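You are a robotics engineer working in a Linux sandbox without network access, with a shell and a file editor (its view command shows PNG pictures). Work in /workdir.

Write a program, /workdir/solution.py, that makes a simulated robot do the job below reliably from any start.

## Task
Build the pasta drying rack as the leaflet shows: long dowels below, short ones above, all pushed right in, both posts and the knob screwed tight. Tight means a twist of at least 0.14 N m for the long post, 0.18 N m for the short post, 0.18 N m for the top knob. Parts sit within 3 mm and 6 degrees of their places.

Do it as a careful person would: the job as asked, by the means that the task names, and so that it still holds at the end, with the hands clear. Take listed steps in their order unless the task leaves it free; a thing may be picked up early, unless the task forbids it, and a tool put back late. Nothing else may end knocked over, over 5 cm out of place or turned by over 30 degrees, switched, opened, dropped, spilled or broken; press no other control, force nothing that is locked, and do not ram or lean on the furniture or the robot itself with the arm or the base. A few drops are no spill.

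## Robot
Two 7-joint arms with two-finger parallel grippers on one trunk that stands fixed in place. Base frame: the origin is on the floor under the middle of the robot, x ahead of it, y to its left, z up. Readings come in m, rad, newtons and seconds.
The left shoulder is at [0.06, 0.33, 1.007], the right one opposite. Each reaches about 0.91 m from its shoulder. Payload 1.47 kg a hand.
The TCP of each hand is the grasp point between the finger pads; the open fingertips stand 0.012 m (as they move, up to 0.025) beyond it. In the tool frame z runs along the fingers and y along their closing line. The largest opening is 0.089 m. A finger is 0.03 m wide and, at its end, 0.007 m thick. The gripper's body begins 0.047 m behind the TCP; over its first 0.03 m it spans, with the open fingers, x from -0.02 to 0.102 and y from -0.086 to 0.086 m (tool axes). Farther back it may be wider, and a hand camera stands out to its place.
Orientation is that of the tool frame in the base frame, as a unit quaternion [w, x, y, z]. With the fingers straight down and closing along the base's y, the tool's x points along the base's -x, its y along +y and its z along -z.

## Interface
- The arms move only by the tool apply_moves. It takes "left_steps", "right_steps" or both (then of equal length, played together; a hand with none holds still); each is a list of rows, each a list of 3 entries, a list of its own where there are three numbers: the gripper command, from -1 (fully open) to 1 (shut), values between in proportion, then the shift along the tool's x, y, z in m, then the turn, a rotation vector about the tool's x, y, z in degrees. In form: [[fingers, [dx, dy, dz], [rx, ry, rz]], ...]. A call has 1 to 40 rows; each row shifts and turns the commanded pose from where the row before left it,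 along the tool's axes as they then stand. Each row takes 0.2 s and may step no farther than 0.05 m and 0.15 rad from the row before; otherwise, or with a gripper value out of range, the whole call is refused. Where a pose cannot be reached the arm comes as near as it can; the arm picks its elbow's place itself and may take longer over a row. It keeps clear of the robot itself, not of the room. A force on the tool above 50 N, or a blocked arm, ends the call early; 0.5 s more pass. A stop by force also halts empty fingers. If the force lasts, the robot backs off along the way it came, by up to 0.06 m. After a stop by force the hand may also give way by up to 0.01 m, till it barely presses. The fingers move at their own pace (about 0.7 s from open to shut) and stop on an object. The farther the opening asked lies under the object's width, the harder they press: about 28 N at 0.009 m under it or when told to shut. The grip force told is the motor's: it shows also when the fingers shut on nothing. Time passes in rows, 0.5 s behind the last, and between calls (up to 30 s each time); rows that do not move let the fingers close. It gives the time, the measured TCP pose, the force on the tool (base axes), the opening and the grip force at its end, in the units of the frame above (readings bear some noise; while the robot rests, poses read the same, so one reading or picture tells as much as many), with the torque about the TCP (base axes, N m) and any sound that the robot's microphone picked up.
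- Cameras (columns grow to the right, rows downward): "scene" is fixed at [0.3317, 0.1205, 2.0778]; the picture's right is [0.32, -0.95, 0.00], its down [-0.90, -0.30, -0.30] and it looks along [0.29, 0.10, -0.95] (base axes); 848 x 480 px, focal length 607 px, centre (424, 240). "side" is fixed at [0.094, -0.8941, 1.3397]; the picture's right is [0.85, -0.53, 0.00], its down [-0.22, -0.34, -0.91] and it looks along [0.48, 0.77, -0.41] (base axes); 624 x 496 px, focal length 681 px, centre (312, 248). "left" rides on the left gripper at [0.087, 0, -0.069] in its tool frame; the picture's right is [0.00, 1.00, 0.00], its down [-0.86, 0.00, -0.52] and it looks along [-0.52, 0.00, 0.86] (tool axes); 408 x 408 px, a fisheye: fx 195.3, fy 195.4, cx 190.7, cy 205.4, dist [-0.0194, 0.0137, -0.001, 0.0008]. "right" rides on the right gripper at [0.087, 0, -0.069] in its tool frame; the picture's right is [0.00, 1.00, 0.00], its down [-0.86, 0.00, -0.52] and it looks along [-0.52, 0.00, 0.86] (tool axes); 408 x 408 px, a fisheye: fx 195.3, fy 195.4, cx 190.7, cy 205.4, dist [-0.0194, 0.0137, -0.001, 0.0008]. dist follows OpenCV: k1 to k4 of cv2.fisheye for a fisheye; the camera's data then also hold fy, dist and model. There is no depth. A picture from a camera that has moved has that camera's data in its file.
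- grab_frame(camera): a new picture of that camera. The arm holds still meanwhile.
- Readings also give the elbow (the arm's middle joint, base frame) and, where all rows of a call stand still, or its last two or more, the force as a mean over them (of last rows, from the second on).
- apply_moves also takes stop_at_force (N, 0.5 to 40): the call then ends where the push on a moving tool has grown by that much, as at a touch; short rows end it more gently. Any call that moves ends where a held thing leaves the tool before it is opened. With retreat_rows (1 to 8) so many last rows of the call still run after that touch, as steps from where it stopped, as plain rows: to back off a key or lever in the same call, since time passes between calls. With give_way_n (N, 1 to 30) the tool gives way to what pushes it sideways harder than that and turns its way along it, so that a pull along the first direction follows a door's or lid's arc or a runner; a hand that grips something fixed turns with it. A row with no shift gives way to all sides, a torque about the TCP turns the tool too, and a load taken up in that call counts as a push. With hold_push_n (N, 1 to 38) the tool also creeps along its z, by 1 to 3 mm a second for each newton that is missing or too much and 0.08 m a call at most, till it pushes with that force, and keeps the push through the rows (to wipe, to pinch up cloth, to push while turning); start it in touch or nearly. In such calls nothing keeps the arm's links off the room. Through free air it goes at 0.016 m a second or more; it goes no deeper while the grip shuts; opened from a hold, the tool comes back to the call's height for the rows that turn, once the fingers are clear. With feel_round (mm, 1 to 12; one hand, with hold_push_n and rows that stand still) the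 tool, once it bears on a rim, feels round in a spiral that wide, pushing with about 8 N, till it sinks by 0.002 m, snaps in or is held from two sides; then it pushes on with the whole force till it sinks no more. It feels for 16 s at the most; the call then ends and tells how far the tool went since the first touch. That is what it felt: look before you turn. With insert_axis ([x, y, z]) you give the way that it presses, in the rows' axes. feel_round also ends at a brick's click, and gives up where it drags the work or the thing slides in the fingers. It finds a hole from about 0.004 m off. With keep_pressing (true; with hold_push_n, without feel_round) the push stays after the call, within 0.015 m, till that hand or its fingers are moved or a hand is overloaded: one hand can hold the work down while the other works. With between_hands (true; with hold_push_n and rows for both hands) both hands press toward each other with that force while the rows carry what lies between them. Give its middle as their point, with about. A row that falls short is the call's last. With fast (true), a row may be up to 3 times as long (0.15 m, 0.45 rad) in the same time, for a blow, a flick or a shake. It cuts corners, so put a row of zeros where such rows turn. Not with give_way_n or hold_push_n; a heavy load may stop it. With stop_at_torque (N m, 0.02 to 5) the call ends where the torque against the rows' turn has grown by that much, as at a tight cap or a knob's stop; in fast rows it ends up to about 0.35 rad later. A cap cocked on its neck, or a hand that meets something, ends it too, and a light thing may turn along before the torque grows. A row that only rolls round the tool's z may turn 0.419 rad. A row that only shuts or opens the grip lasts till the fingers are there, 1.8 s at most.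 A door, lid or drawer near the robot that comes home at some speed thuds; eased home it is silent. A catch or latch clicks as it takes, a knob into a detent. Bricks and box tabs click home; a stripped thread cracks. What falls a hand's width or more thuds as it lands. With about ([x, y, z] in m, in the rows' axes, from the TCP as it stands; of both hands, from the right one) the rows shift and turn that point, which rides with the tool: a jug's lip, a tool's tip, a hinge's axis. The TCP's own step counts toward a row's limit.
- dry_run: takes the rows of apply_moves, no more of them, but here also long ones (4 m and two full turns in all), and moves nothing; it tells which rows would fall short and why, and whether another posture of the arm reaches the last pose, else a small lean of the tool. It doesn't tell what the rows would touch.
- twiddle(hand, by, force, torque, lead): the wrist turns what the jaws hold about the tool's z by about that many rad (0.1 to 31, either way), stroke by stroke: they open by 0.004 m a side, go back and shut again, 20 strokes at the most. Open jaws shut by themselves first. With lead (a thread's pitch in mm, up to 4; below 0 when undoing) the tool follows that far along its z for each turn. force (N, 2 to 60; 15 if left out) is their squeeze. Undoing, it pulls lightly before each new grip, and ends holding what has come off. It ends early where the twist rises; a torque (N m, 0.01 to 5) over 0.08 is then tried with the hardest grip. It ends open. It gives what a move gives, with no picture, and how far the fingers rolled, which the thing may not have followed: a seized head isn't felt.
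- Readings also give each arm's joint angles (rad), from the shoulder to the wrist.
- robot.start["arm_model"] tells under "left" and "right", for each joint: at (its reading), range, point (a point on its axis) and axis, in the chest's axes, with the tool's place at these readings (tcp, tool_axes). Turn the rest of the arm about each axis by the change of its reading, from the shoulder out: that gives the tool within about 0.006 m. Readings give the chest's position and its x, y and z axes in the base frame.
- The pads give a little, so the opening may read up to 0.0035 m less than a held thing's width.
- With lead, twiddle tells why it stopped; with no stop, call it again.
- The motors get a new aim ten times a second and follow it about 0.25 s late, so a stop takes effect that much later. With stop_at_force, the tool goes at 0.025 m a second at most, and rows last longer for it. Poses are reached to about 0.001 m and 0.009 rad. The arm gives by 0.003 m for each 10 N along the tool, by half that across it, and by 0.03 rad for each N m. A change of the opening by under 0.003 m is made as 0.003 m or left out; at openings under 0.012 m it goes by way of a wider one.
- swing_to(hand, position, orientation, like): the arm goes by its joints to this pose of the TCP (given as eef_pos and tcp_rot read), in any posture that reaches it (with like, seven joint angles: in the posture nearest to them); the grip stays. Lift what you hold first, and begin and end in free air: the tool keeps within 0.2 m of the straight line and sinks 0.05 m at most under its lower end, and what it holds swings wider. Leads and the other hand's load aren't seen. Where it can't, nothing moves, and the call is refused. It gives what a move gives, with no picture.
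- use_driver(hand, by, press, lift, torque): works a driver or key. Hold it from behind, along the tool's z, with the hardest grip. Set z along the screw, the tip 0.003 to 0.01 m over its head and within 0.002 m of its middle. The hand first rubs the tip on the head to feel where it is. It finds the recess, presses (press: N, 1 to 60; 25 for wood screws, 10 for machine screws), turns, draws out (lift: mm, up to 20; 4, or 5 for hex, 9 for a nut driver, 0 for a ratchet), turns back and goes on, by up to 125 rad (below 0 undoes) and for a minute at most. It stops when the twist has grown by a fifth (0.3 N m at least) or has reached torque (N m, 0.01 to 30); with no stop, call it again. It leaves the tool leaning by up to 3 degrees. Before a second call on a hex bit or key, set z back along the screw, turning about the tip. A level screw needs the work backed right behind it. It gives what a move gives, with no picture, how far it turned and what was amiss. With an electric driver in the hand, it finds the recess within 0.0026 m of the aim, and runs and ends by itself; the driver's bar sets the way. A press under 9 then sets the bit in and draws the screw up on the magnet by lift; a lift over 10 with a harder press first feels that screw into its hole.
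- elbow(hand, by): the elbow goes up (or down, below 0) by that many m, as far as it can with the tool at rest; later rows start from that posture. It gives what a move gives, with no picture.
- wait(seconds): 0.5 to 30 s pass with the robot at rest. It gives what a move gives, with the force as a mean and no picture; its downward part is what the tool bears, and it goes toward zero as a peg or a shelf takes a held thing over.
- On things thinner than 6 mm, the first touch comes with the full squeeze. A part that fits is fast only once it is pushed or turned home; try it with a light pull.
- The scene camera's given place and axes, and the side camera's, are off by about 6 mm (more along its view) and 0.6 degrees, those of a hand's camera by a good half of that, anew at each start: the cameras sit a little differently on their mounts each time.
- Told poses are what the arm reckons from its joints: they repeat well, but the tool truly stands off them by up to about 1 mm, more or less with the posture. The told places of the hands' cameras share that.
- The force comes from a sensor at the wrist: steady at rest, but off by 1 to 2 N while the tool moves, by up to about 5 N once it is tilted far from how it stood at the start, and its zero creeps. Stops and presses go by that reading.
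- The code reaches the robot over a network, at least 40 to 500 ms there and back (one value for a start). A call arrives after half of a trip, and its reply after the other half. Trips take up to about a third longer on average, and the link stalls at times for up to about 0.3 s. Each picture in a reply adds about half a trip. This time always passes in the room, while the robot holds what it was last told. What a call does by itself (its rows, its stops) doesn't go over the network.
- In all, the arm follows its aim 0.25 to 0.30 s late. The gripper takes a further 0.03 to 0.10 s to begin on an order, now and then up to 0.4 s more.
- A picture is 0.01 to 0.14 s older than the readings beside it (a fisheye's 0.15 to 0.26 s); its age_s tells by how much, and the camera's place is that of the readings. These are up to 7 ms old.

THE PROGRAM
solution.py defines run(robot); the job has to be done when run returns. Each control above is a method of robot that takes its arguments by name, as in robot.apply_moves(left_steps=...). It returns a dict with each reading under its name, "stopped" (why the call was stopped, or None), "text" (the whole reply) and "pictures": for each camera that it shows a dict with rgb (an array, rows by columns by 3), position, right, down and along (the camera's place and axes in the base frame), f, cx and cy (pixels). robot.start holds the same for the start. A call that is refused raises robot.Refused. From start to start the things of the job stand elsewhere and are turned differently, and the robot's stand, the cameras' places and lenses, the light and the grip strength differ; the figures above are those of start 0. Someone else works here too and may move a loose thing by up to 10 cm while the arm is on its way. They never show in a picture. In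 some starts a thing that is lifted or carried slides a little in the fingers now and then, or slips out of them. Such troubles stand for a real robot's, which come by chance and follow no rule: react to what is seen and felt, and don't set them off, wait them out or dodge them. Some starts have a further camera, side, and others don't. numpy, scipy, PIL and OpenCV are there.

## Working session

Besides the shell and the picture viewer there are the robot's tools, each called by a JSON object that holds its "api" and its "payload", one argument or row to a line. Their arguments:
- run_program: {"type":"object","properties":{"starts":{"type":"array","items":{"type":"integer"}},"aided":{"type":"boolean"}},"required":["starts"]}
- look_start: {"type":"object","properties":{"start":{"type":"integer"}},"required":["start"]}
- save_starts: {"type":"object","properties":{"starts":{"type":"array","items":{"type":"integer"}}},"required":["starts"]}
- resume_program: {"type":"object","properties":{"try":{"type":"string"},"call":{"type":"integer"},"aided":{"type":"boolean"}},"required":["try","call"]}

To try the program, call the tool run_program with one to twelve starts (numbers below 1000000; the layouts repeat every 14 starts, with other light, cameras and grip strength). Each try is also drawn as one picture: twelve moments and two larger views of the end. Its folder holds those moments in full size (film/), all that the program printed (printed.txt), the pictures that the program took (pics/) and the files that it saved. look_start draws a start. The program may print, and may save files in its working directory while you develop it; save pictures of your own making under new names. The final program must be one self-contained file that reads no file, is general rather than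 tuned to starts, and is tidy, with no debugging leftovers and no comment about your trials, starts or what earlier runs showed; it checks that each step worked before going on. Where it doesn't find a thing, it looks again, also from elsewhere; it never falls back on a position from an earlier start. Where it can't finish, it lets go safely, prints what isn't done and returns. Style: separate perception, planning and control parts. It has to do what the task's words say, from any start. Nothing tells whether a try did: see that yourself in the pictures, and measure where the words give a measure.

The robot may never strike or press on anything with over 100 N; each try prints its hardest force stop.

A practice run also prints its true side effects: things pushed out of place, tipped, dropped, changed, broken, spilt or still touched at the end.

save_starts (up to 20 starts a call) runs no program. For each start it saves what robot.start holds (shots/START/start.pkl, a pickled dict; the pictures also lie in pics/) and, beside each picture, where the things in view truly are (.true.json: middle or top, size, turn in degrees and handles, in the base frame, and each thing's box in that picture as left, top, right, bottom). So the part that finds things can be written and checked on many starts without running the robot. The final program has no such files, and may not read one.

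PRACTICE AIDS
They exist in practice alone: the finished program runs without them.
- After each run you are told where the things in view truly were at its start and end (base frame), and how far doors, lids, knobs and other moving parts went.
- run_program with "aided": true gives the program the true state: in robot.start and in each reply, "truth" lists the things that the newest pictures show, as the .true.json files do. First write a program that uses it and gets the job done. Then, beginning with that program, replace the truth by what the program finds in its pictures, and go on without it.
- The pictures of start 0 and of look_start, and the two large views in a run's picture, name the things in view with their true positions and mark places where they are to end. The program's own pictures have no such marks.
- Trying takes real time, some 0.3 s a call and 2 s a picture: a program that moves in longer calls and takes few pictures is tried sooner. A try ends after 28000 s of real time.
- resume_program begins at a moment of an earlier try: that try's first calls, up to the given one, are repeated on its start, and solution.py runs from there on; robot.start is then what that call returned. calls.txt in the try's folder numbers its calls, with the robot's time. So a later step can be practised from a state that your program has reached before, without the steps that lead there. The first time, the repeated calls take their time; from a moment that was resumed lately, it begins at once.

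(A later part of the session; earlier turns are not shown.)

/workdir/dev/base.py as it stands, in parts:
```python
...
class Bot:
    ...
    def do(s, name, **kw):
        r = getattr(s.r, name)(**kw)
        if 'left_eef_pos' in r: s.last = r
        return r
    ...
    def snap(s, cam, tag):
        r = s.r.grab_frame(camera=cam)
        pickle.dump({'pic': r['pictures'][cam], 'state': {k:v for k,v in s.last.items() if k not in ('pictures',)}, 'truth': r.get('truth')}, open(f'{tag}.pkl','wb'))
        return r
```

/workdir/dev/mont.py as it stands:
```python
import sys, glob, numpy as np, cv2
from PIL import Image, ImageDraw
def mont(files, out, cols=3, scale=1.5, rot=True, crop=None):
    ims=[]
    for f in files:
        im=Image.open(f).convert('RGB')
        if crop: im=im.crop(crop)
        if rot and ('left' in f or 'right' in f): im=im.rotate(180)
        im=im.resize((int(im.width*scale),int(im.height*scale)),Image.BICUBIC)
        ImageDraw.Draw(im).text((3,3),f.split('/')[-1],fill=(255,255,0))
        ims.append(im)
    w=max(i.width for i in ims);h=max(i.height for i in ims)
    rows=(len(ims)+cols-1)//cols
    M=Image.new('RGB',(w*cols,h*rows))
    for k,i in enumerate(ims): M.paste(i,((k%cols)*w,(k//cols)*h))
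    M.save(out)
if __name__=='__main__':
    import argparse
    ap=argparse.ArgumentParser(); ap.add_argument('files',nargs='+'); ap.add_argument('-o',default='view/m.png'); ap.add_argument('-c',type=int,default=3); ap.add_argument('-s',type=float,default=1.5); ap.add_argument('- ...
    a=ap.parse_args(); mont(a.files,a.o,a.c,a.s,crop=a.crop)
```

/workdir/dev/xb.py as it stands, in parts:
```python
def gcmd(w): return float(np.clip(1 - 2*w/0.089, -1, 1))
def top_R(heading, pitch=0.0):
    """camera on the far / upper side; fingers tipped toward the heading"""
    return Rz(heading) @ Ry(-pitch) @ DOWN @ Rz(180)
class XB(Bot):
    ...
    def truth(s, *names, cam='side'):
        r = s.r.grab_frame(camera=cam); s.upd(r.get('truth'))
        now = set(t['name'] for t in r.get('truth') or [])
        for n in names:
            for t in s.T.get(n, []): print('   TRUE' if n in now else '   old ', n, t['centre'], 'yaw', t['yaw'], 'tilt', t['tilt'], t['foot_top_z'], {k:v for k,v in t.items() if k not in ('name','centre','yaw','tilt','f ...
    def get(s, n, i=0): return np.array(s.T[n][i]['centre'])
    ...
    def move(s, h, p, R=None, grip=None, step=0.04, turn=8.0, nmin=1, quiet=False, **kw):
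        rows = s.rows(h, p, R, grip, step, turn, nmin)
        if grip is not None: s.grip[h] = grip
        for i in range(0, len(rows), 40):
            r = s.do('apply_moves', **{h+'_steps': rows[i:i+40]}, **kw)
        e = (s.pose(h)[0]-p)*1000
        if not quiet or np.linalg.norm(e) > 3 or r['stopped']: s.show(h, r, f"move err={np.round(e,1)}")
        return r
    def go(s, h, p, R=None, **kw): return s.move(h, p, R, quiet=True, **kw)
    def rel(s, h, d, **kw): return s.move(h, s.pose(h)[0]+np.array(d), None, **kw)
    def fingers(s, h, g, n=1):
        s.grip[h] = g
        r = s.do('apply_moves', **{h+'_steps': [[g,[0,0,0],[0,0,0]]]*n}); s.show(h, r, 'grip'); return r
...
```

{"api": "resume_program", "payload": {
  "try": "runs/003_start3",
  "call": 51,
  "aided": true
}}

```text
start 3: the program ran to its end; ended at 125 s after 42 calls; force stops 0; side effects: none; picture: runs/005_start3/film.png
truly, at the start (base frame, m): drying rack foot middle [0.703, -0.012, 0.757], turned 43.0 degrees; hub middle [0.62, 0.205, 0.758], turned -88.0 degrees; long dowel middle [0.678, 0.272, 0.761], turned -88.0 degrees; long dowel middle [0.677, 0.312, 0.761], turned -88.0 degrees; long dowel middle [0.676, 0.352, 0.761], turned -88.0 degrees; long dowel middle [0.675, 0.392, 0.761], turned -88.0 degrees; hub middle [0.61, -0.205, 0.758], turned -90.0 degrees; short dowel middle [0.67, -0.27, 0.761], turned -90.0 degrees; short dowel middle [0.67, -0.31, 0.761], turned -90.0 degrees; short dowel middle [0.67, -0.35, 0.761], turned -90.0 degrees; short dowel middle [0.67, -0.39, 0.761], turned -90.0 degrees; long post middle [0.805, 0.216, 0.816], turned -88.0 degrees; short post middle [0.795, -0.21, 0.795], turned -90.0 degrees; top knob middle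 [0.705, -0.21, 0.763], turned -90.0 degrees; grey rack tray middle [0.695, -0.295, 0.749], turned -90.0 degrees; blue rack tray middle [0.702, 0.298, 0.749], turned -88.0 degrees
truly, at the end (base frame, m): drying rack foot middle [0.643, -0.019, 0.757], turned 43.0 degrees; hub middle [0.62, 0.205, 0.758], turned -88.0 degrees; long dowel middle [0.678, 0.272, 0.761], turned -88.0 degrees; long dowel middle [0.677, 0.312, 0.761], turned -88.0 degrees; long dowel middle [0.676, 0.352, 0.761], turned -88.0 degrees; long dowel middle [0.675, 0.392, 0.761], turned -88.0 degrees; hub middle [0.61, -0.205, 0.758], turned -90.0 degrees; short dowel middle [0.67, -0.27, 0.761], turned -90.0 degrees; short dowel middle [0.67, -0.31, 0.761], turned -90.0 degrees; short dowel middle [0.67, -0.35, 0.761], turned -90.0 degrees; short dowel middle [0.67, -0.39, 0.761], turned -90.0 degrees; long post middle [0.643, -0.019, 0.837], turned 39.0 degrees; short post middle [0.795, -0.21, 0.795], turned -90.0 degrees; top knob middle [0.705, -0.21, 0.763], turned -90.0 degrees; grey rack tray middle [0.695, -0.295, 0.749], turned -90.0 degrees; blue rack tray middle [0.702, 0.298, 0.749], turned -88.0 degrees
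0.02] w=0.028 gf=27.9 stop=None 
   TRUE long post [0.643, -0.019, 0.837] yaw 74.0 tilt 0 [0.765, 0.908] 
   TRUE drying rack foot [0.643, -0.019, 0.757] yaw 43.0 tilt 0 [0.74, 0.774] 
roll 5 q7=2.693 l t=112.3 p=[ 0.6436 -0.0194  0.8614] F=[0.0, 0.6, 15.0] T=[-0.05, 0.26, 0.02] w=0.028 gf=28.1 stop=None 
   TRUE long post [0.643, -0.019, 0.837] yaw 69.0 tilt 0 [0.765, 0.908] 
   TRUE drying rack foot [0.643, -0.019, 0.757] yaw 43.0 tilt 0 [0.74, 0.774] 
roll 5 q7=2.613 l t=113.9 p=[ 0.6435 -0.0195  0.8614] F=[-0.3, 0.7, 15.0] T=[-0.04, 0.22, 0.02] w=0.028 gf=28.0 stop=None 
   TRUE long post [0.643, -0.019, 0.837] yaw 64.0 tilt 0 [0.765, 0.908] 
   TRUE drying rack foot [0.643, -0.019, 0.757] yaw 43.0 tilt 0 [0.74, 0.774] 
roll 5 q7=2.532 l t=115.4 p=[ 0.6434 -0.0196  0.8614] F=[0.3, 0.9, 15.0] T=[-0.06, 0.29, 0.02] w=0.028 gf=27.8 stop=None 
   TRUE long post [0.643, -0.019, 0.837] yaw 59.0 tilt 0 [0.765, 0.908] 
   TRUE drying rack foot [0.643, -0.019, 0.757] yaw 43.0 tilt 0 [0.74, 0.774] 
roll 5 q7=2.45 l t=116.9 p=[ 0.6434 -0.0196  0.8614] F=[-0.4, 0.8, 14.9] T=[0.0, 0.21, 0.02] w=0.028 gf=28.0 stop=None 
   TRUE long post [0.643, -0.019, 0.837] yaw 54.0 tilt 0 [0.765, 0.908] 
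   TRUE drying rack foot [0.643, -0.019, 0.757] yaw 43.0 tilt 0 [0.74, 0.774] 
roll 5 q7=2.368 l t=118.5 p=[ 0.6434 -0.0196  0.8613] F=[-2.5, 0.6, 15.2] T=[-0.01, 0.2, 0.02] w=0.028 gf=28.6 stop=None 
   TRUE long post [0.643, -0.019, 0.837] yaw 49.0 tilt 0 [0.765, 0.908] 
   TRUE drying rack foot [0.643, -0.019, 0.757] yaw 43.0 tilt 0 [0.74, 0.774] 
roll 5 q7=2.286 l t=120.1 p=[ 0.6433 -0.0195  0.8614] F=[0.0, -0.7, 13.5] T=[-0.05, 0.45, 0.03] w=0.028 gf=28.1 stop=None 
   TRUE long post [0.643, -0.019, 0.837] yaw 44.0 tilt 0 [0.765, 0.908] 
   TRUE drying rack foot [0.643, -0.019, 0.757] yaw 43.0 tilt 0 [0.74, 0.774] 
roll 5 q7=2.208 l t=121.6 p=[ 0.6432 -0.0195  0.8614] F=[-1.0, 0.2, 15.1] T=[0.05, 0.48, 0.02] w=0.028 gf=27.9 stop=None 
   TRUE long post [0.643, -0.019, 0.837] yaw 39.0 tilt 0 [0.765, 0.908] 
   TRUE drying rack foot [0.643, -0.019, 0.757] yaw 43.0 tilt 0 [0.74, 0.774] 
grip l t=123.5 p=[ 0.6432 -0.0196  0.8616] F=[0.0, -0.1, 0.6] T=[0.02, 0.01, 0.01] w=0.0497 gf=0.1 stop=None 
move err=[ -1.7   0.2 -12.8] l t=124.8 p=[ 0.6415 -0.0194  0.9288] F=[0.4, -0.3, 0.3] T=[0.06, 0.06, -0.01] w=0.0497 gf=0.0 stop=None 
   TRUE long post [0.643, -0.019, 0.837] yaw 39.0 tilt 0 [0.765, 0.908] 
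   TRUE drying rack foot [0.643, -0.019, 0.757] yaw 43.0 tilt 0 [0.74, 0.774]
```

```bash
cd /workdir; head -40 runs/005_start3/printed.txt | cut -c1-250
```

```text
   TRUE long post [0.641, -0.018, 0.845] yaw -88.0 tilt 0 [0.773, 0.916] 
   TRUE drying rack foot [0.642, -0.018, 0.757] yaw 44.0 tilt 0 [0.74, 0.774] 
press l t=64.5 p=[ 0.6418 -0.0183  0.872 ] F=[-2.2, 1.3, 6.8] T=[0.2, 0.16, 0.0] w=0.028 gf=27.3 stop=None 
   TRUE long post [0.642, -0.018, 0.837] yaw -87.0 tilt 0 [0.766, 0.909] 
   TRUE drying rack foot [0.641, -0.018, 0.757] yaw 44.0 tilt 0 [0.74, 0.774] 
roll 196.86829840695086 q7=-2.688 l t=67.8 p=[ 0.6416 -0.0182  0.8709] F=[-4.6, 2.6, 11.2] T=[0.15, 0.18, 0.03] w=0.028 gf=27.6 stop=None 
   TRUE long post [0.642, -0.018, 0.837] yaw 76.0 tilt 0 [0.765, 0.908] 
   TRUE drying rack foot [0.641, -0.018, 0.757] yaw 44.0 tilt 0 [0.74, 0.774] 
grip l t=69.8 p=[ 0.6415 -0.0181  0.8709] F=[0.0, -0.1, -0.1] T=[0.02, -0.01, 0.0] w=0.0395 gf=0.0 stop=None 
roll -330 q7=2.717 l t=73.7 p=[ 0.6413 -0.0177  0.8631] F=[0.2, 0.2, -0.1] T=[-0.04, 0.02, 0.01] w=0.0395 gf=0.0 stop=None 
grip l t=74.8 p=[ 0.6412 -0.0177  0.8629] F=[0.1, -0.1, 0.1] T=[0.01, -0.01, 0.0] w=0.0276 gf=28.9 stop=None 
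roll 321.83039352498344 q7=-2.541 l t=79.5 p=[ 0.6409 -0.018   0.8618] F=[-5.4, 3.2, 11.4] T=[0.2, 0.21, 0.02] w=0.0276 gf=27.7 stop=None 
   TRUE long post [0.642, -0.018, 0.836] yaw 114.0 tilt 0 [0.764, 0.907] 
   TRUE drying rack foot [0.641, -0.018, 0.757] yaw 44.0 tilt 0 [0.74, 0.774] 
grip l t=81.4 p=[ 0.6409 -0.018   0.8619] F=[-0.1, -0.2, 0.0] T=[0.04, -0.02, 0.0] w=0.0395 gf=0.0 stop=None 
roll -330 q7=2.847 l t=85.2 p=[ 0.6426 -0.0182  0.8615] F=[-4.4, 2.2, 11.4] T=[-0.09, -0.21, 0.02] w=0.0395 gf=0.1 stop=None 
grip l t=86.4 p=[ 0.6425 -0.0185  0.8615] F=[-3.5, 1.9, 11.3] T=[-0.17, 0.03, 0.0] w=0.0276 gf=27.7 stop=None 
roll 329.1642533026579 q7=-2.517 l t=91.3 p=[ 0.6433 -0.0185  0.8605] F=[-3.5, 3.3, 13.0] T=[0.09, -0.23, -0.01] w=0.0276 gf=27.4 stop=None 
   TRUE long post [0.643, -0.018, 0.836] yaw 112.0 tilt 0 [0.764, 0.907] 
   TRUE drying rack foot [0.642, -0.018, 0.757] yaw 43.0 tilt 0 [0.74, 0.774] 
grip l t=93.3 p=[ 0.6432 -0.0184  0.8607] F=[-0.3, 0.0, 0.8] T=[0.0, -0.03, 0.0] w=0.0395 gf=0.1 stop=None 
roll -330 q7=2.864 l t=97.1 p=[ 0.6434 -0.0189  0.8614] F=[-0.9, 1.6, 12.8] T=[-0.07, -0.06, -0.03] w=0.0395 gf=0.2 stop=None 
grip l t=98.5 p=[ 0.6437 -0.0191  0.8614] F=[-1.5, 1.2, 12.7] T=[-0.21, 0.04, 0.0] w=0.0276 gf=28.1 stop=None 
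roll 330.48205623145884 q7=-2.52 l t=102.6 p=[ 0.644  -0.0187  0.8605] F=[0.0, 1.2, 11.0] T=[0.12, -0.19, 0.02] w=0.0276 gf=27.9 stop=None 
   TRUE long post [0.643, -0.019, 0.836] yaw 111.0 tilt 0 [0.764, 0.907] 
   TRUE drying rack foot [0.643, -0.019, 0.757] yaw 43.0 tilt 0 [0.74, 0.774] 
grip l t=104.6 p=[ 0.6439 -0.0187  0.8607] F=[-0.1, -0.1, 0.7] T=[0.02, -0.02, -0.01] w=0.0395 gf=0.0 stop=None 
roll -330 q7=2.862 l t=108.5 p=[ 0.6438 -0.0192  0.8614] F=[1.1, 0.6, 12.1] T=[0.0, 0.06, 0.02] w=0.0395 gf=0.0 stop=None 
grip l t=109.6 p=[ 0.6437 -0.0193  0.8614] F=[0.9, 0.0, 12.4] T=[-0.16, 0.19, -0.02] w=0.028 gf=28.4 stop=None 
roll 5 q7=2.779 l t=110.8 p=[ 0.6436 -0.0194  0.8614] F=[0.4, 0.4, 13.7] T=[-0.05, 0.2, 0.02] w=0.028 gf=27.9 stop=None 
   TRUE long post [0.643, -0.019, 0.837] yaw 74.0 tilt 0 [0.765, 0.908] 
   TRUE drying rack foot [0.643, -0.019, 0.757] yaw 43.0 tilt 0 [0.74, 0.774] 
roll 5 q7=2.693 l t=112.3 p=[ 0.6436 -0.0194  0.8614] F=[0.0, 0.6, 15.0] T=[-0.05, 0.26, 0.02] w=0.028 gf=28.1 stop=None 
   TRUE long post [0.643, -0.019, 0.837] yaw 69.0 tilt 0 [0.765, 0.908] 
   TRUE drying rack foot [0.643, -0.019, 0.757] yaw 43.0 tilt 0 [0.74, 0.774] 
roll 5 q7=2.613 l t=113.9 p=[ 0.6435 -0.0195  0.8614] F=[-0.3, 0.7, 15.0] T=[-0.04, 0.22, 0.02] w=0.028 gf=28.0 stop=None 
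   TRUE long post [0.643, -0.019, 0.837] yaw 64.0 tilt 0 [0.765, 0.908] 
   TRUE drying rack foot [0.643, -0.019, 0.757] yaw 43.0 tilt 0 [0.74, 0.774] 
roll 5 q7=2.532 l t=115.4 p=[ 0.6434 -0.0196  0.8614] F=[0.3, 0.9, 15.0] T=[-0.06, 0.29, 0.02] w=0.028 gf=27.8 stop=None 
   TRUE long post [0.643, -0.019, 0.837] yaw 59.0 tilt 0 [0.765, 0.908] 
```

```bash
cd /workdir
cat > dev/e5.py <<'EOF'
def run(robot):
    b = XB(robot); L='left'; Rr='right'
    def step(d, deg=0, n=1, tag='', **kw):
        r = b.do('apply_moves', left_steps=[[b.grip[L],[0,0,d/n],[0,0,deg/n]]]*n, **kw)
        print(tag, d, deg, 'z', r['left_eef_pos'], 'F', r['left_contact_force'], 'T', r['left_ft_torque'], 'q7', r['left_joint angles'][6], r['stopped'], [l for l in r['text'].split('\n') if 'heard' in l or 'sound' in l])
        return r
    for k in range(7): step(0.002)
    step(0, tag='still'); step(0, tag='still')
    step(-0.003)
    for k in range(5):
        q7 = b.last['left_joint angles'][6]
        deg = round(np.degrees(q7+2.9))
        r = step(deg/360*0.00125, deg, int(deg/20)+1, stop_at_torque=0.06)
        b.truth('long post','drying rack foot')
        if r['stopped']: break
        b.fingers(L, gcmd(0.04))
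        step(0,-330, 15)
        b.fingers(L, 1)
    step(0.008, n=2)
    for k in range(16):
        step(0, 4)
        if k%4==3: b.truth('long post','drying rack foot')
    step(-0.008)
    b.fingers(L, gcmd(0.05)); b.rel(L,[0,0,0.08]); b.truth('long post','drying rack foot')
EOF
cat dev/base.py dev/xb.py dev/e5.py > solution.py
```

```text
(no output)
```

{"api": "resume_program", "payload": {
  "try": "runs/003_start3",
  "call": 51,
  "aided": true
}}

```text
start 3: the program ran to its end; ended at 122 s after 47 calls; force stops 0; side effects: none; picture: runs/006_start3/film.png
truly, at the start (base frame, m): drying rack foot middle [0.703, -0.012, 0.757], turned 43.0 degrees; hub middle [0.62, 0.205, 0.758], turned -88.0 degrees; long dowel middle [0.678, 0.272, 0.761], turned -88.0 degrees; long dowel middle [0.677, 0.312, 0.761], turned -88.0 degrees; long dowel middle [0.676, 0.352, 0.761], turned -88.0 degrees; long dowel middle [0.675, 0.392, 0.761], turned -88.0 degrees; hub middle [0.61, -0.205, 0.758], turned -90.0 degrees; short dowel middle [0.67, -0.27, 0.761], turned -90.0 degrees; short dowel middle [0.67, -0.31, 0.761], turned -90.0 degrees; short dowel middle [0.67, -0.35, 0.761], turned -90.0 degrees; short dowel middle [0.67, -0.39, 0.761], turned -90.0 degrees; long post middle [0.805, 0.216, 0.816], turned -88.0 degrees; short post middle [0.795, -0.21, 0.795], turned -90.0 degrees; top knob middle [0.705, -0.21, 0.763], turned -90.0 degrees; grey rack tray middle [0.695, -0.295, 0.749], turned -90.0 degrees; blue rack tray middle [0.702, 0.298, 0.749], turned -88.0 degrees
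truly, at the end (base frame, m): drying rack foot middle [0.641, -0.02, 0.757], turned 39.0 degrees; hub middle [0.62, 0.205, 0.758], turned -88.0 degrees; long dowel middle [0.678, 0.272, 0.761], turned -88.0 degrees; long dowel middle [0.677, 0.312, 0.761], turned -88.0 degrees; long dowel middle [0.676, 0.352, 0.761], turned -88.0 degrees; long dowel middle [0.675, 0.392, 0.761], turned -88.0 degrees; hub middle [0.61, -0.205, 0.758], turned -90.0 degrees; short dowel middle [0.67, -0.27, 0.761], turned -90.0 degrees; short dowel middle [0.67, -0.31, 0.761], turned -90.0 degrees; short dowel middle [0.67, -0.35, 0.761], turned -90.0 degrees; short dowel middle [0.67, -0.39, 0.761], turned -90.0 degrees; long post middle [0.641, -0.02, 0.835], turned -138.0 degrees; short post middle [0.795, -0.21, 0.795], turned -90.0 degrees; top knob middle [0.705, -0.21, 0.763], turned -90.0 degrees; grey rack tray middle [0.695, -0.295, 0.749], turned -90.0 degrees; blue rack tray middle [0.702, 0.298, 0.749], turned -88.0 degrees
-4.4, 2.4, 10.9] T [0.14, 0.2, 0.02] q7 -0.286 None []
 0 4 z [0.6414, -0.0201, 0.8645] F [-4.5, 2.0, 11.0] T [0.15, 0.19, 0.02] q7 -0.349 None []
 0 4 z [0.6414, -0.0201, 0.8645] F [-4.4, 2.6, 10.9] T [0.11, 0.2, 0.01] q7 -0.419 None []
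 0 4 z [0.6414, -0.02, 0.8645] F [-4.1, 2.7, 10.9] T [0.15, 0.18, 0.02] q7 -0.48 None []
   TRUE long post [0.641, -0.02, 0.835] yaw -90.0 tilt 0 [0.763, 0.906] 
   TRUE drying rack foot [0.641, -0.02, 0.757] yaw 38.0 tilt 0 [0.74, 0.774] 
 0 4 z [0.6415, -0.02, 0.8645] F [-4.4, 2.1, 10.9] T [0.12, 0.2, 0.02] q7 -0.548 None []
 0 4 z [0.6415, -0.02, 0.8644] F [-4.1, 2.2, 10.7] T [0.14, 0.2, 0.02] q7 -0.613 None []
 0 4 z [0.6415, -0.02, 0.8644] F [-4.0, 2.3, 10.5] T [0.14, 0.2, 0.02] q7 -0.675 None []
 0 4 z [0.6415, -0.02, 0.8644] F [-3.9, 2.3, 10.5] T [0.12, 0.25, 0.02] q7 -0.745 None []
   TRUE long post [0.641, -0.02, 0.835] yaw -106.0 tilt 0 [0.763, 0.906] 
   TRUE drying rack foot [0.641, -0.02, 0.757] yaw 38.0 tilt 0 [0.74, 0.774] 
 0 4 z [0.6415, -0.02, 0.8644] F [-3.3, 2.3, 10.5] T [0.13, 0.26, 0.02] q7 -0.808 None []
 0 4 z [0.6415, -0.0199, 0.8644] F [-1.7, 1.2, 9.8] T [0.12, 0.2, 0.02] q7 -0.871 None []
 0 4 z [0.6415, -0.02, 0.8643] F [-2.2, 1.1, 10.0] T [0.14, 0.22, 0.02] q7 -0.937 None []
 0 4 z [0.6415, -0.02, 0.8643] F [-1.7, 1.4, 9.7] T [0.15, 0.22, 0.03] q7 -1.002 None []
   TRUE long post [0.641, -0.02, 0.835] yaw -122.0 tilt 0 [0.763, 0.906] 
   TRUE drying rack foot [0.641, -0.02, 0.757] yaw 38.0 tilt 0 [0.74, 0.774] 
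 0 4 z [0.6415, -0.0199, 0.8639] F [-3.6, 2.2, 10.6] T [0.17, 0.28, 0.02] q7 -1.07 None []
 0 4 z [0.6414, -0.0198, 0.8639] F [-1.3, 1.2, 10.0] T [0.17, 0.25, 0.02] q7 -1.133 None []
 0 4 z [0.6414, -0.0198, 0.8639] F [-1.5, 1.1, 10.2] T [0.14, 0.26, 0.02] q7 -1.201 None []
 0 4 z [0.6414, -0.0198, 0.8639] F [-1.3, 0.9, 10.2] T [0.19, 0.26, 0.02] q7 -1.269 None []
   TRUE long post [0.641, -0.02, 0.835] yaw -138.0 tilt 0 [0.763, 0.906] 
   TRUE drying rack foot [0.641, -0.02, 0.757] yaw 38.0 tilt 0 [0.74, 0.774] 
 -0.008 0 z [0.6412, -0.0196, 0.864] F [2.5, -1.3, -0.1] T [0.01, 0.01, 0.03] q7 -1.269 None []
grip l t=120.2 p=[ 0.6408 -0.02    0.8643] F=[0.1, -0.1, 0.0] T=[0.03, 0.01, 0.0] w=0.0497 gf=0.1 stop=None 
move err=[0.2 0.  0.7] l t=121.5 p=[ 0.641 -0.02   0.945] F=[-0.1, -0.3, 0.2] T=[0.06, -0.03, 0.0] w=0.0497 gf=0.0 stop=None 
   TRUE long post [0.641, -0.02, 0.835] yaw -138.0 tilt 0 [0.763, 0.906] 
   TRUE drying rack foot [0.641, -0.02, 0.757] yaw 39.0 tilt 0 [0.74, 0.774]
```

```bash
cd /workdir; head -34 $(ls -d runs/* | tail -1)/printed.txt | cut -c1-200
```

```text
 0.002 0 z [0.6414, -0.0177, 0.8764] F [0.0, 0.0, -0.8] T [0.01, 0.0, 0.0] q7 0.534 None []
 0.002 0 z [0.6414, -0.0172, 0.8742] F [0.1, 0.0, -0.4] T [0.0, 0.01, 0.0] q7 0.534 None []
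 0.002 0 z [0.6412, -0.0175, 0.8727] F [0.0, -0.1, -0.7] T [0.01, 0.0, 0.0] q7 0.534 None []
 0.002 0 z [0.6413, -0.0178, 0.872] F [0.3, -0.6, 1.1] T [0.15, 0.07, -0.01] q7 0.536 None []
 0.002 0 z [0.6413, -0.0178, 0.872] F [-0.5, 0.0, 4.5] T [0.16, 0.09, -0.01] q7 0.536 None []
 0.002 0 z [0.6413, -0.0179, 0.872] F [-1.7, 0.8, 7.1] T [0.19, 0.14, -0.01] q7 0.536 None []
 0.002 0 z [0.6413, -0.0179, 0.8719] F [-3.1, 1.5, 9.6] T [0.23, 0.14, -0.01] q7 0.536 None []
still 0 0 z [0.6413, -0.0179, 0.8719] F [-3.2, 1.6, 9.6] T [0.19, 0.12, 0.0] q7 0.536 None []
still 0 0 z [0.6413, -0.0179, 0.8719] F [-3.0, 1.5, 9.7] T [0.22, 0.13, 0.02] q7 0.538 None []
 -0.003 0 z [0.6413, -0.0179, 0.8719] F [-1.6, 0.6, 5.9] T [0.15, 0.02, 0.02] q7 0.538 None []
 0.0006840277777777779 197 z [0.6412, -0.0178, 0.871] F [-1.5, 0.7, 6.2] T [0.08, 0.09, 0.02] q7 -2.688 None []
   TRUE long post [0.641, -0.018, 0.837] yaw 76.0 tilt 0 [0.765, 0.908] 
   TRUE drying rack foot [0.641, -0.018, 0.757] yaw 44.0 tilt 0 [0.74, 0.774] 
grip l t=76.8 p=[ 0.6411 -0.0178  0.8709] F=[-0.2, -0.1, 0.0] T=[0.02, -0.03, 0.0] w=0.0395 gf=0.0 stop=None 
 0 -330 z [0.6415, -0.0177, 0.8669] F [-0.1, 0.1, 0.1] T [0.0, -0.02, 0.0] q7 2.716 None []
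grip l t=82.0 p=[ 0.6414 -0.0178  0.8668] F=[0.1, -0.1, 0.2] T=[0.02, -0.01, 0.01] w=0.0276 gf=27.5 stop=None 
 0.0011180555555555557 322 z [0.6409, -0.018, 0.8655] F [-0.2, -0.1, 2.4] T [0.02, 0.03, 0.02] q7 -2.552 None []
   TRUE long post [0.641, -0.018, 0.836] yaw 114.0 tilt 0 [0.764, 0.907] 
   TRUE drying rack foot [0.641, -0.018, 0.757] yaw 43.0 tilt 0 [0.74, 0.774] 
grip l t=89.7 p=[ 0.641  -0.0179  0.8642] F=[-0.1, -0.4, 0.2] T=[0.05, -0.01, -0.01] w=0.0395 gf=0.2 stop=None 
 0 -330 z [0.6416, -0.0172, 0.8649] F [-0.1, 0.5, -0.1] T [-0.06, -0.02, -0.02] q7 2.848 None []
grip l t=94.6 p=[ 0.6411 -0.0182  0.8652] F=[-1.4, -1.4, 0.3] T=[0.04, -0.05, 0.0] w=0.028 gf=27.9 stop=None 
 0.0011423611111111111 329 z [0.6411, -0.0199, 0.8646] F [1.0, -1.1, 0.5] T [0.07, 0.0, -0.02] q7 -0.222 stopped in row 11 (left hand): the torque grew by the amount asked; the commanded pose is now t
   TRUE long post [0.641, -0.02, 0.835] yaw -74.0 tilt 0 [0.763, 0.907] 
   TRUE drying rack foot [0.641, -0.02, 0.757] yaw 38.0 tilt 0 [0.74, 0.774] 
 0.008 0 z [0.6413, -0.0202, 0.8645] F [-4.3, 2.5, 10.8] T [0.11, 0.19, -0.03] q7 -0.22 None []
 0 4 z [0.6414, -0.0201, 0.8645] F [-4.4, 2.4, 10.9] T [0.14, 0.2, 0.02] q7 -0.286 None []
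 0 4 z [0.6414, -0.0201, 0.8645] F [-4.5, 2.0, 11.0] T [0.15, 0.19, 0.02] q7 -0.349 None []
 0 4 z [0.6414, -0.0201, 0.8645] F [-4.4, 2.6, 10.9] T [0.11, 0.2, 0.01] q7 -0.419 None []
 0 4 z [0.6414, -0.02, 0.8645] F [-4.1, 2.7, 10.9] T [0.15, 0.18, 0.02] q7 -0.48 None []
   TRUE long post [0.641, -0.02, 0.835] yaw -90.0 tilt 0 [0.763, 0.906] 
   TRUE drying rack foot [0.641, -0.02, 0.757] yaw 38.0 tilt 0 [0.74, 0.774] 
 0 4 z [0.6415, -0.02, 0.8645] F [-4.4, 2.1, 10.9] T [0.12, 0.2, 0.02] q7 -0.548 None []
 0 4 z [0.6415, -0.02, 0.8644] F [-4.1, 2.2, 10.7] T [0.14, 0.2, 0.02] q7 -0.613 None []
```

```bash
cd /workdir; tail -8 runs/006_start3/calls.txt; cat > dev/e6.py <<'EOF'
def run(robot):
    b = XB(robot); L='left'; Rr='right'
    def step(d, deg=0, n=1, tag='', **kw):
        r = b.do('apply_moves', left_steps=[[b.grip[L],[0,0,d/n],[0,0,deg/n]]]*n, **kw)
        print(tag, deg, 'z', r['left_eef_pos'][2], 'Fz', r['left_contact_force'][2], 'Tz', r['left_ft_torque'][2], 'q7', r['left_joint angles'][6], r['stopped'] or '', [l for l in r['text'].split('\n') if not l.startswith(('left','right','time','chest'))] or '')
        return r
    step(0,-235, 12); b.fingers(L, 1)
    step(0.014,270, 14)
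    for k in range(12):
        step(0, 5)
        if k%4==3: b.truth('long post','drying rack foot')
    step(-0.014)
    b.fingers(L, gcmd(0.04)); step(0,-200,10); b.fingers(L,1); step(0.022,0,2)
    for k in range(24):
        step(0, 5)
        if k%4==3: b.truth('long post','drying rack foot')
    step(-0.022)
    b.fingers(L, gcmd(0.05)); b.rel(L,[0,0,0.08]); b.truth('long post','drying rack foot')
EOF
cat dev/base.py dev/xb.py dev/e6.py > solution.py
```

```text
91 115.5 s apply_moves
92 116.4 s apply_moves
93 117.4 s apply_moves
94 117.6 s grab_frame
95 118.7 s apply_moves
96 120.2 s apply_moves
97 121.5 s apply_moves
98 121.7 s grab_frame
```

{"api": "resume_program", "payload": {
  "try": "runs/006_start3",
  "call": 96,
  "aided": true
}}

```text
start 3: the program ran to its end; ended at 182 s after 57 calls; force stops 0; side effects: none; picture: runs/007_start3/film.png
truly, at the start (base frame, m): drying rack foot middle [0.703, -0.012, 0.757], turned 43.0 degrees; hub middle [0.62, 0.205, 0.758], turned -88.0 degrees; long dowel middle [0.678, 0.272, 0.761], turned -88.0 degrees; long dowel middle [0.677, 0.312, 0.761], turned -88.0 degrees; long dowel middle [0.676, 0.352, 0.761], turned -88.0 degrees; long dowel middle [0.675, 0.392, 0.761], turned -88.0 degrees; hub middle [0.61, -0.205, 0.758], turned -90.0 degrees; short dowel middle [0.67, -0.27, 0.761], turned -90.0 degrees; short dowel middle [0.67, -0.31, 0.761], turned -90.0 degrees; short dowel middle [0.67, -0.35, 0.761], turned -90.0 degrees; short dowel middle [0.67, -0.39, 0.761], turned -90.0 degrees; long post middle [0.805, 0.216, 0.816], turned -88.0 degrees; short post middle [0.795, -0.21, 0.795], turned -90.0 degrees; top knob middle [0.705, -0.21, 0.763], turned -90.0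 degrees; grey rack tray middle [0.695, -0.295, 0.749], turned -90.0 degrees; blue rack tray middle [0.702, 0.298, 0.749], turned -88.0 degrees
truly, at the end (base frame, m): drying rack foot middle [0.642, -0.018, 0.757], turned 29.0 degrees; hub middle [0.62, 0.205, 0.758], turned -88.0 degrees; long dowel middle [0.678, 0.272, 0.761], turned -88.0 degrees; long dowel middle [0.677, 0.312, 0.761], turned -88.0 degrees; long dowel middle [0.676, 0.352, 0.761], turned -88.0 degrees; long dowel middle [0.675, 0.392, 0.761], turned -88.0 degrees; hub middle [0.61, -0.205, 0.758], turned -90.0 degrees; short dowel middle [0.67, -0.27, 0.761], turned -90.0 degrees; short dowel middle [0.67, -0.31, 0.761], turned -90.0 degrees; short dowel middle [0.67, -0.35, 0.761], turned -90.0 degrees; short dowel middle [0.67, -0.39, 0.761], turned -90.0 degrees; long post middle [0.642, -0.018, 0.834], turned -103.0 degrees; short post middle [0.795, -0.21, 0.795], turned -90.0 degrees; top knob middle [0.705, -0.21, 0.763], turned -90.0 degrees; grey rack tray middle [0.695, -0.295, 0.749], turned -90.0 degrees; blue rack tray middle [0.702, 0.298, 0.749], turned -88.0 degrees
top=None 
 -200 z 0.8642 Fz -0.3 Tz 0.0 q7 0.445  
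grip l t=149.4 p=[ 0.6412 -0.0187  0.8643] F=[0.1, 2.3, 0.4] T=[0.07, 0.01, 0.01] w=0.028 gf=27.5 stop=None 
 0 z 0.8599 Fz 21.3 Tz -0.03 q7 0.447  
 5 z 0.8587 Fz 19.2 Tz 0.23 q7 0.377  
 5 z 0.8586 Fz 17.8 Tz 0.44 q7 0.298  
 5 z 0.8586 Fz 17.1 Tz 0.63 q7 0.223  
 5 z 0.8584 Fz 16.5 Tz 0.7 q7 0.145  
   TRUE long post [0.643, -0.019, 0.834] yaw -99.0 tilt 0 [0.762, 0.905] 
   TRUE drying rack foot [0.643, -0.019, 0.757] yaw 33.0 tilt 0 [0.74, 0.774] 
 5 z 0.8585 Fz 16.2 Tz 0.55 q7 0.058  
 5 z 0.8586 Fz 16.1 Tz 0.41 q7 -0.024  
 5 z 0.8587 Fz 16.0 Tz 0.46 q7 -0.106  
 5 z 0.8587 Fz 17.0 Tz 0.64 q7 -0.183  
   TRUE long post [0.643, -0.02, 0.834] yaw -99.0 tilt 0 [0.762, 0.905] 
   TRUE drying rack foot [0.643, -0.02, 0.757] yaw 33.0 tilt 0 [0.74, 0.774] 
 5 z 0.8585 Fz 16.9 Tz 0.6 q7 -0.264  
 5 z 0.8585 Fz 16.7 Tz 0.52 q7 -0.351  
 5 z 0.8585 Fz 17.0 Tz 0.4 q7 -0.438  
 5 z 0.8585 Fz 16.4 Tz 0.51 q7 -0.51  
   TRUE long post [0.643, -0.02, 0.834] yaw -99.0 tilt 0 [0.762, 0.905] 
   TRUE drying rack foot [0.643, -0.02, 0.757] yaw 33.0 tilt 0 [0.74, 0.774] 
 5 z 0.8584 Fz 15.9 Tz 0.57 q7 -0.592  
 5 z 0.8584 Fz 16.4 Tz 0.55 q7 -0.672  
 5 z 0.8585 Fz 16.6 Tz 0.46 q7 -0.759  
 5 z 0.8585 Fz 16.7 Tz 0.4 q7 -0.841  
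   TRUE long post [0.644, -0.02, 0.834] yaw -100.0 tilt 0 [0.762, 0.905] 
   TRUE drying rack foot [0.644, -0.02, 0.757] yaw 31.0 tilt 0 [0.74, 0.774] 
 5 z 0.8585 Fz 17.1 Tz 0.62 q7 -0.922  
 5 z 0.8584 Fz 17.6 Tz 0.63 q7 -1.0  
 5 z 0.8583 Fz 17.2 Tz 0.54 q7 -1.086  
 5 z 0.8583 Fz 18.2 Tz 0.49 q7 -1.169  
   TRUE long post [0.644, -0.02, 0.834] yaw -101.0 tilt 0 [0.762, 0.905] 
   TRUE drying rack foot [0.644, -0.02, 0.757] yaw 31.0 tilt 0 [0.74, 0.774] 
 5 z 0.8583 Fz 18.1 Tz 0.48 q7 -1.25  
 5 z 0.8583 Fz 17.6 Tz 0.63 q7 -1.326  
 5 z 0.8583 Fz 17.1 Tz 0.61 q7 -1.412  
 5 z 0.8584 Fz 18.0 Tz 0.58 q7 -1.491  
   TRUE long post [0.644, -0.021, 0.834] yaw -103.0 tilt 0 [0.762, 0.905] 
   TRUE drying rack foot [0.644, -0.021, 0.757] yaw 29.0 tilt 0 [0.74, 0.774] 
 0 z 0.8649 Fz 0.0 Tz -0.01 q7 -1.511  
grip l t=179.9 p=[ 0.6414 -0.0198  0.8647] F=[-0.1, 0.2, -0.1] T=[-0.02, -0.02, 0.0] w=0.0497 gf=0.1 stop=None 
move err=[-1.   0.3 -0.8] l t=181.1 p=[ 0.6404 -0.0195  0.9439] F=[-0.5, -0.4, -0.5] T=[0.03, -0.08, 0.01] w=0.0497 gf=0.1 stop=None 
   TRUE long post [0.642, -0.018, 0.834] yaw -103.0 tilt 0 [0.762, 0.905] 
   TRUE drying rack foot [0.642, -0.018, 0.757] yaw 29.0 tilt 0 [0.74, 0.774]
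```

```bash
cd /workdir; head -30 $(ls -d runs/* | tail -1)/printed.txt | cut -c1-150
```

```text
 -235 z 0.8648 Fz -0.3 Tz 0.0 q7 2.58  
grip l t=124.7 p=[ 0.6411 -0.0196  0.8643] F=[1.7, 0.4, 0.2] T=[0.04, 0.03, 0.01] w=0.0276 gf=27.9 stop=None 
 270 z 0.8634 Fz 17.1 Tz 0.02 q7 -1.84  
 5 z 0.8633 Fz 16.5 Tz 0.03 q7 -1.925  
 5 z 0.8633 Fz 17.1 Tz 0.03 q7 -2.002  
 5 z 0.8633 Fz 17.1 Tz 0.03 q7 -2.084  
 5 z 0.8632 Fz 17.5 Tz 0.07 q7 -2.169  
   TRUE long post [0.641, -0.02, 0.834] yaw -68.0 tilt 0 [0.762, 0.905] 
   TRUE drying rack foot [0.641, -0.02, 0.757] yaw 39.0 tilt 0 [0.74, 0.774] 
 5 z 0.8632 Fz 17.5 Tz 0.1 q7 -2.25  
 5 z 0.8631 Fz 16.6 Tz 0.15 q7 -2.33  
 5 z 0.8629 Fz 16.4 Tz 0.2 q7 -2.412  
 5 z 0.8627 Fz 15.6 Tz 0.24 q7 -2.491  
   TRUE long post [0.642, -0.02, 0.834] yaw -86.0 tilt 0 [0.762, 0.905] 
   TRUE drying rack foot [0.641, -0.02, 0.757] yaw 39.0 tilt 0 [0.74, 0.774] 
 5 z 0.8627 Fz 15.1 Tz 0.24 q7 -2.571  
 5 z 0.8624 Fz 14.5 Tz 0.3 q7 -2.653  
 5 z 0.8619 Fz 12.5 Tz 0.35 q7 -2.737  
 5 z 0.861 Fz 13.2 Tz 0.29 q7 -2.819  
   TRUE long post [0.642, -0.02, 0.834] yaw -94.0 tilt 0 [0.762, 0.905] 
   TRUE drying rack foot [0.642, -0.02, 0.757] yaw 38.0 tilt 0 [0.74, 0.774] 
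 0 z 0.8653 Fz -0.2 Tz -0.01 q7 -2.827  
grip l t=145.1 p=[ 0.6406 -0.0199  0.8642] F=[0.2, -0.2, 0.1] T=[0.04, 0.03, 0.0] w=0.0395 gf=0.1 stop=None 
 -200 z 0.8642 Fz -0.3 Tz 0.0 q7 0.445  
grip l t=149.4 p=[ 0.6412 -0.0187  0.8643] F=[0.1, 2.3, 0.4] T=[0.07, 0.01, 0.01] w=0.028 gf=27.5 stop=None 
 0 z 0.8599 Fz 21.3 Tz -0.03 q7 0.447  
 5 z 0.8587 Fz 19.2 Tz 0.23 q7 0.377  
 5 z 0.8586 Fz 17.8 Tz 0.44 q7 0.298  
 5 z 0.8586 Fz 17.1 Tz 0.63 q7 0.223  
 5 z 0.8584 Fz 16.5 Tz 0.7 q7 0.145  
```

```bash
cd /workdir
tail -2 runs/007_start3/calls.txt; cat > dev/e7.py <<'EOF'
def run(robot):
    b = XB(robot); L='left'; Rr='right'
    def step(d, deg=0, n=1, tag='', **kw):
        r = b.do('apply_moves', left_steps=[[b.grip[L],[0,0,d/n],[0,0,deg/n]]]*n, **kw)
        print(tag, d, deg, 'p', r['left_eef_pos'], 'F', r['left_contact_force'], 'T', r['left_ft_torque'], 'q7', r['left_joint angles'][6], r['stopped'] or '', [l for l in r['text'].split('\n') if not l.startswith(('left','right','time','chest'))] or '')
        return r
    b.truth(cam='scene'); b.truth()
    print(b.T['hub'])
    hub = [np.array(t['centre']) for t in b.T['hub'] if t['centre'][1]>0][0]; foot = b.get('drying rack foot')
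    R = top_R(2)
    b.go(L, [0.62,0.1,0.96], R, grip=-1); b.go(L, [hub[0],hub[1],0.85], R); b.snap(L,'d0')
    b.go(L, [hub[0],hub[1],0.772], R, step=0.02); b.snap(L,'d1'); b.fingers(L,1); b.go(L,[hub[0],hub[1],0.95], R); b.snap(L,'d2'); b.truth('hub')
    b.go(L, [foot[0],foot[1],0.95], R); b.move(L, [foot[0],foot[1],0.94], R); b.snap(L,'d3'); b.truth('hub', 'long post')
    for k in range(5):
        step(0.01, 0, 5, stop_at_force=4); 
    b.truth('hub', 'long post'); b.snap(L,'d4')
    step(0, 45, 4); b.truth('hub', 'long post'); step(0, -45, 4); b.truth('hub', 'long post')
    b.fingers(L,-1); b.rel(L,[0,0,0.06]); b.truth('hub', 'long post'); b.snap(L,'d5')
EOF
cat dev/base.py dev/xb.py dev/e7.py > solution.py
```

```text
152 181.1 s apply_moves
153 181.3 s grab_frame
```

{"api": "resume_program", "payload": {
  "try": "runs/007_start3",
  "call": 152,
  "aided": true
}}

```text
start 3: the program ran to its end; ended at 215 s after 30 calls; force stops 0; side effects: none; picture: runs/008_start3/film.png
truly, at the start (base frame, m): drying rack foot middle [0.703, -0.012, 0.757], turned 43.0 degrees; hub middle [0.62, 0.205, 0.758], turned -88.0 degrees; long dowel middle [0.678, 0.272, 0.761], turned -88.0 degrees; long dowel middle [0.677, 0.312, 0.761], turned -88.0 degrees; long dowel middle [0.676, 0.352, 0.761], turned -88.0 degrees; long dowel middle [0.675, 0.392, 0.761], turned -88.0 degrees; hub middle [0.61, -0.205, 0.758], turned -90.0 degrees; short dowel middle [0.67, -0.27, 0.761], turned -90.0 degrees; short dowel middle [0.67, -0.31, 0.761], turned -90.0 degrees; short dowel middle [0.67, -0.35, 0.761], turned -90.0 degrees; short dowel middle [0.67, -0.39, 0.761], turned -90.0 degrees; long post middle [0.805, 0.216, 0.816], turned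 -88.0 degrees; short post middle [0.795, -0.21, 0.795], turned -90.0 degrees; top knob middle [0.705, -0.21, 0.763], turned -90.0 degrees; grey rack tray middle [0.695, -0.295, 0.749], turned -90.0 degrees; blue rack tray middle [0.702, 0.298, 0.749], turned -88.0 degrees
truly, at the end (base frame, m): drying rack foot middle [0.642, -0.018, 0.757], turned 29.0 degrees; hub middle [0.642, -0.018, 0.88], turned -90.0 degrees; long dowel middle [0.681, 0.28, 0.761], turned -89.0 degrees; long dowel middle [0.68, 0.32, 0.761], turned -89.0 degrees; long dowel middle [0.68, 0.36, 0.761], turned -89.0 degrees; long dowel middle [0.679, 0.4, 0.761], turned -89.0 degrees; hub middle [0.61, -0.205, 0.758], turned -90.0 degrees; short dowel middle [0.67, -0.27, 0.761], turned -90.0 degrees; short dowel middle [0.67, -0.31, 0.761], turned -90.0 degrees; short dowel middle [0.67, -0.35, 0.761], turned -90.0 degrees; short dowel middle [0.67, -0.39, 0.761], turned -90.0 degrees; long post middle [0.642, -0.018, 0.834], turned -103.0 degrees; short post middle [0.795, -0.21, 0.795], turned -90.0 degrees; top knob middle [0.705, -0.21, 0.763], turned -90.0 degrees; grey rack tray middle [0.695, -0.295, 0.749], turned -90.0 degrees; blue rack tray middle [0.706, 0.306, 0.749], turned -89.0 degrees
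77 gf=27.7 stop=None 
   TRUE hub [0.62, 0.206, 0.922] yaw -89.0 tilt 1 [0.908, 0.936] 
   TRUE hub [0.61, -0.205, 0.758] yaw -90.0 tilt 0 [0.745, 0.771] 
move err=[-0.7  0.4  0.5] l t=197.5 p=[ 0.6413 -0.0176  0.9405] F=[0.1, 0.3, -0.4] T=[-0.04, 0.0, 0.0] w=0.0577 gf=28.0 stop=None 
   TRUE hub [0.642, -0.017, 0.924] yaw -89.0 tilt 0 [0.911, 0.937] 
   TRUE hub [0.61, -0.205, 0.758] yaw -90.0 tilt 0 [0.745, 0.771] 
   TRUE long post [0.642, -0.018, 0.834] yaw -103.0 tilt 0 [0.762, 0.905] 
 0.01 0 p [0.6417, -0.0177, 0.9303] F [0.1, 0.2, -0.4] T [-0.02, 0.01, 0.0] q7 0.6  
 0.01 0 p [0.6418, -0.0174, 0.9203] F [0.1, 0.2, -0.3] T [-0.02, 0.01, 0.0] q7 0.602  
 0.01 0 p [0.6416, -0.0174, 0.9106] F [0.1, 0.0, -0.4] T [-0.01, 0.01, 0.0] q7 0.602  
 0.01 0 p [0.642, -0.0175, 0.9004] F [0.3, 0.0, -0.5] T [-0.01, 0.03, 0.0] q7 0.602  
 0.01 0 p [0.6423, -0.018, 0.8961] F [0.0, 0.1, 0.4] T [-0.02, 0.02, 0.0] q7 0.602 stopped in row 5 (left hand): the force on the tool changed by as much as was asked; the commanded pose now lies on the row's line, as far along as the tool got ["stopped in row 5 (left hand): the force on the tool changed by as much as was asked; the commanded pose now lies on the row's line, as far along as the tool got"]
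   TRUE hub [0.643, -0.018, 0.88] yaw -89.0 tilt 0 [0.867, 0.893] 
   TRUE hub [0.61, -0.205, 0.758] yaw -90.0 tilt 0 [0.745, 0.771] 
   TRUE long post [0.642, -0.018, 0.834] yaw -103.0 tilt 0 [0.762, 0.905] 
 0 45 p [0.6417, -0.0178, 0.8963] F [0.7, 0.0, -0.2] T [0.01, 0.03, 0.01] q7 -0.134  
   TRUE hub [0.642, -0.018, 0.88] yaw -134.0 tilt 0 [0.867, 0.893] 
   TRUE hub [0.61, -0.205, 0.758] yaw -90.0 tilt 0 [0.745, 0.771] 
   TRUE long post [0.642, -0.018, 0.834] yaw -103.0 tilt 0 [0.762, 0.905] 
 0 -45 p [0.6418, -0.0175, 0.8963] F [0.2, -0.1, -0.2] T [0.02, 0.03, 0.0] q7 0.599  
   TRUE hub [0.642, -0.017, 0.88] yaw -90.0 tilt 0 [0.867, 0.893] 
   TRUE hub [0.61, -0.205, 0.758] yaw -90.0 tilt 0 [0.745, 0.771] 
   TRUE long post [0.642, -0.018, 0.834] yaw -103.0 tilt 0 [0.762, 0.905] 
grip l t=213.0 p=[ 0.6418 -0.0175  0.8963] F=[0.1, -0.1, 0.1] T=[0.03, 0.01, 0.0] w=0.0886 gf=0.1 stop=None 
move err=[-0.5 -0.1  0.1] l t=214.3 p=[ 0.6413 -0.0176  0.9564] F=[-0.4, 0.0, 0.0] T=[0.0, -0.06, -0.02] w=0.0886 gf=0.1 stop=None 
   TRUE hub [0.642, -0.018, 0.88] yaw -90.0 tilt 0 [0.867, 0.893] 
   TRUE hub [0.61, -0.205, 0.758] yaw -90.0 tilt 0 [0.745, 0.771] 
   TRUE long post [0.642, -0.018, 0.834] yaw -103.0 tilt 0 [0.762, 0.905]
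```

```bash
cd /workdir; head -5 runs/008_start3/printed.txt | cut -c1-300; ls runs/008_start3/pics/*left.png;  python3 dev/mont.py $(ls runs/008_start3/pics/*left.png | tail -6) -s 1.3
```

```text
[{'name': 'hub', 'centre': [0.62, 0.205, 0.758], 'size': [0.058, 0.058, 0.026], 'yaw': -88.0, 'tilt': 0, 'foot_top_z': [0.745, 0.771]}, {'name': 'hub', 'centre': [0.61, -0.205, 0.758], 'size': [0.058, 0.058, 0.026], 'yaw': -90.0, 'tilt': 0, 'foot_top_z': [0.745, 0.771]}]
grip l t=191.8 p=[0.6224 0.2031 0.7786] F=[0.1, -1.4, 8.6] T=[-0.26, 0.03, -0.04] w=0.0577 gf=27.8 stop=None 
move err=[-0.4  0.7 -6.8] l t=193.7 p=[0.6196 0.2057 0.9432] F=[0.0, 0.0, -0.3] T=[-0.01, -0.01, -0.01] w=0.0577 gf=27.7 stop=None 
   TRUE hub [0.62, 0.206, 0.922] yaw -89.0 tilt 1 [0.908, 0.936] 
   TRUE hub [0.61, -0.205, 0.758] yaw -90.0 tilt 0 [0.745, 0.771] 
runs/008_start3/pics/189_left.png
runs/008_start3/pics/191_left.png
runs/008_start3/pics/195_left.png
runs/008_start3/pics/199_left.png
runs/008_start3/pics/208_left.png
runs/008_start3/pics/217_left.png
```

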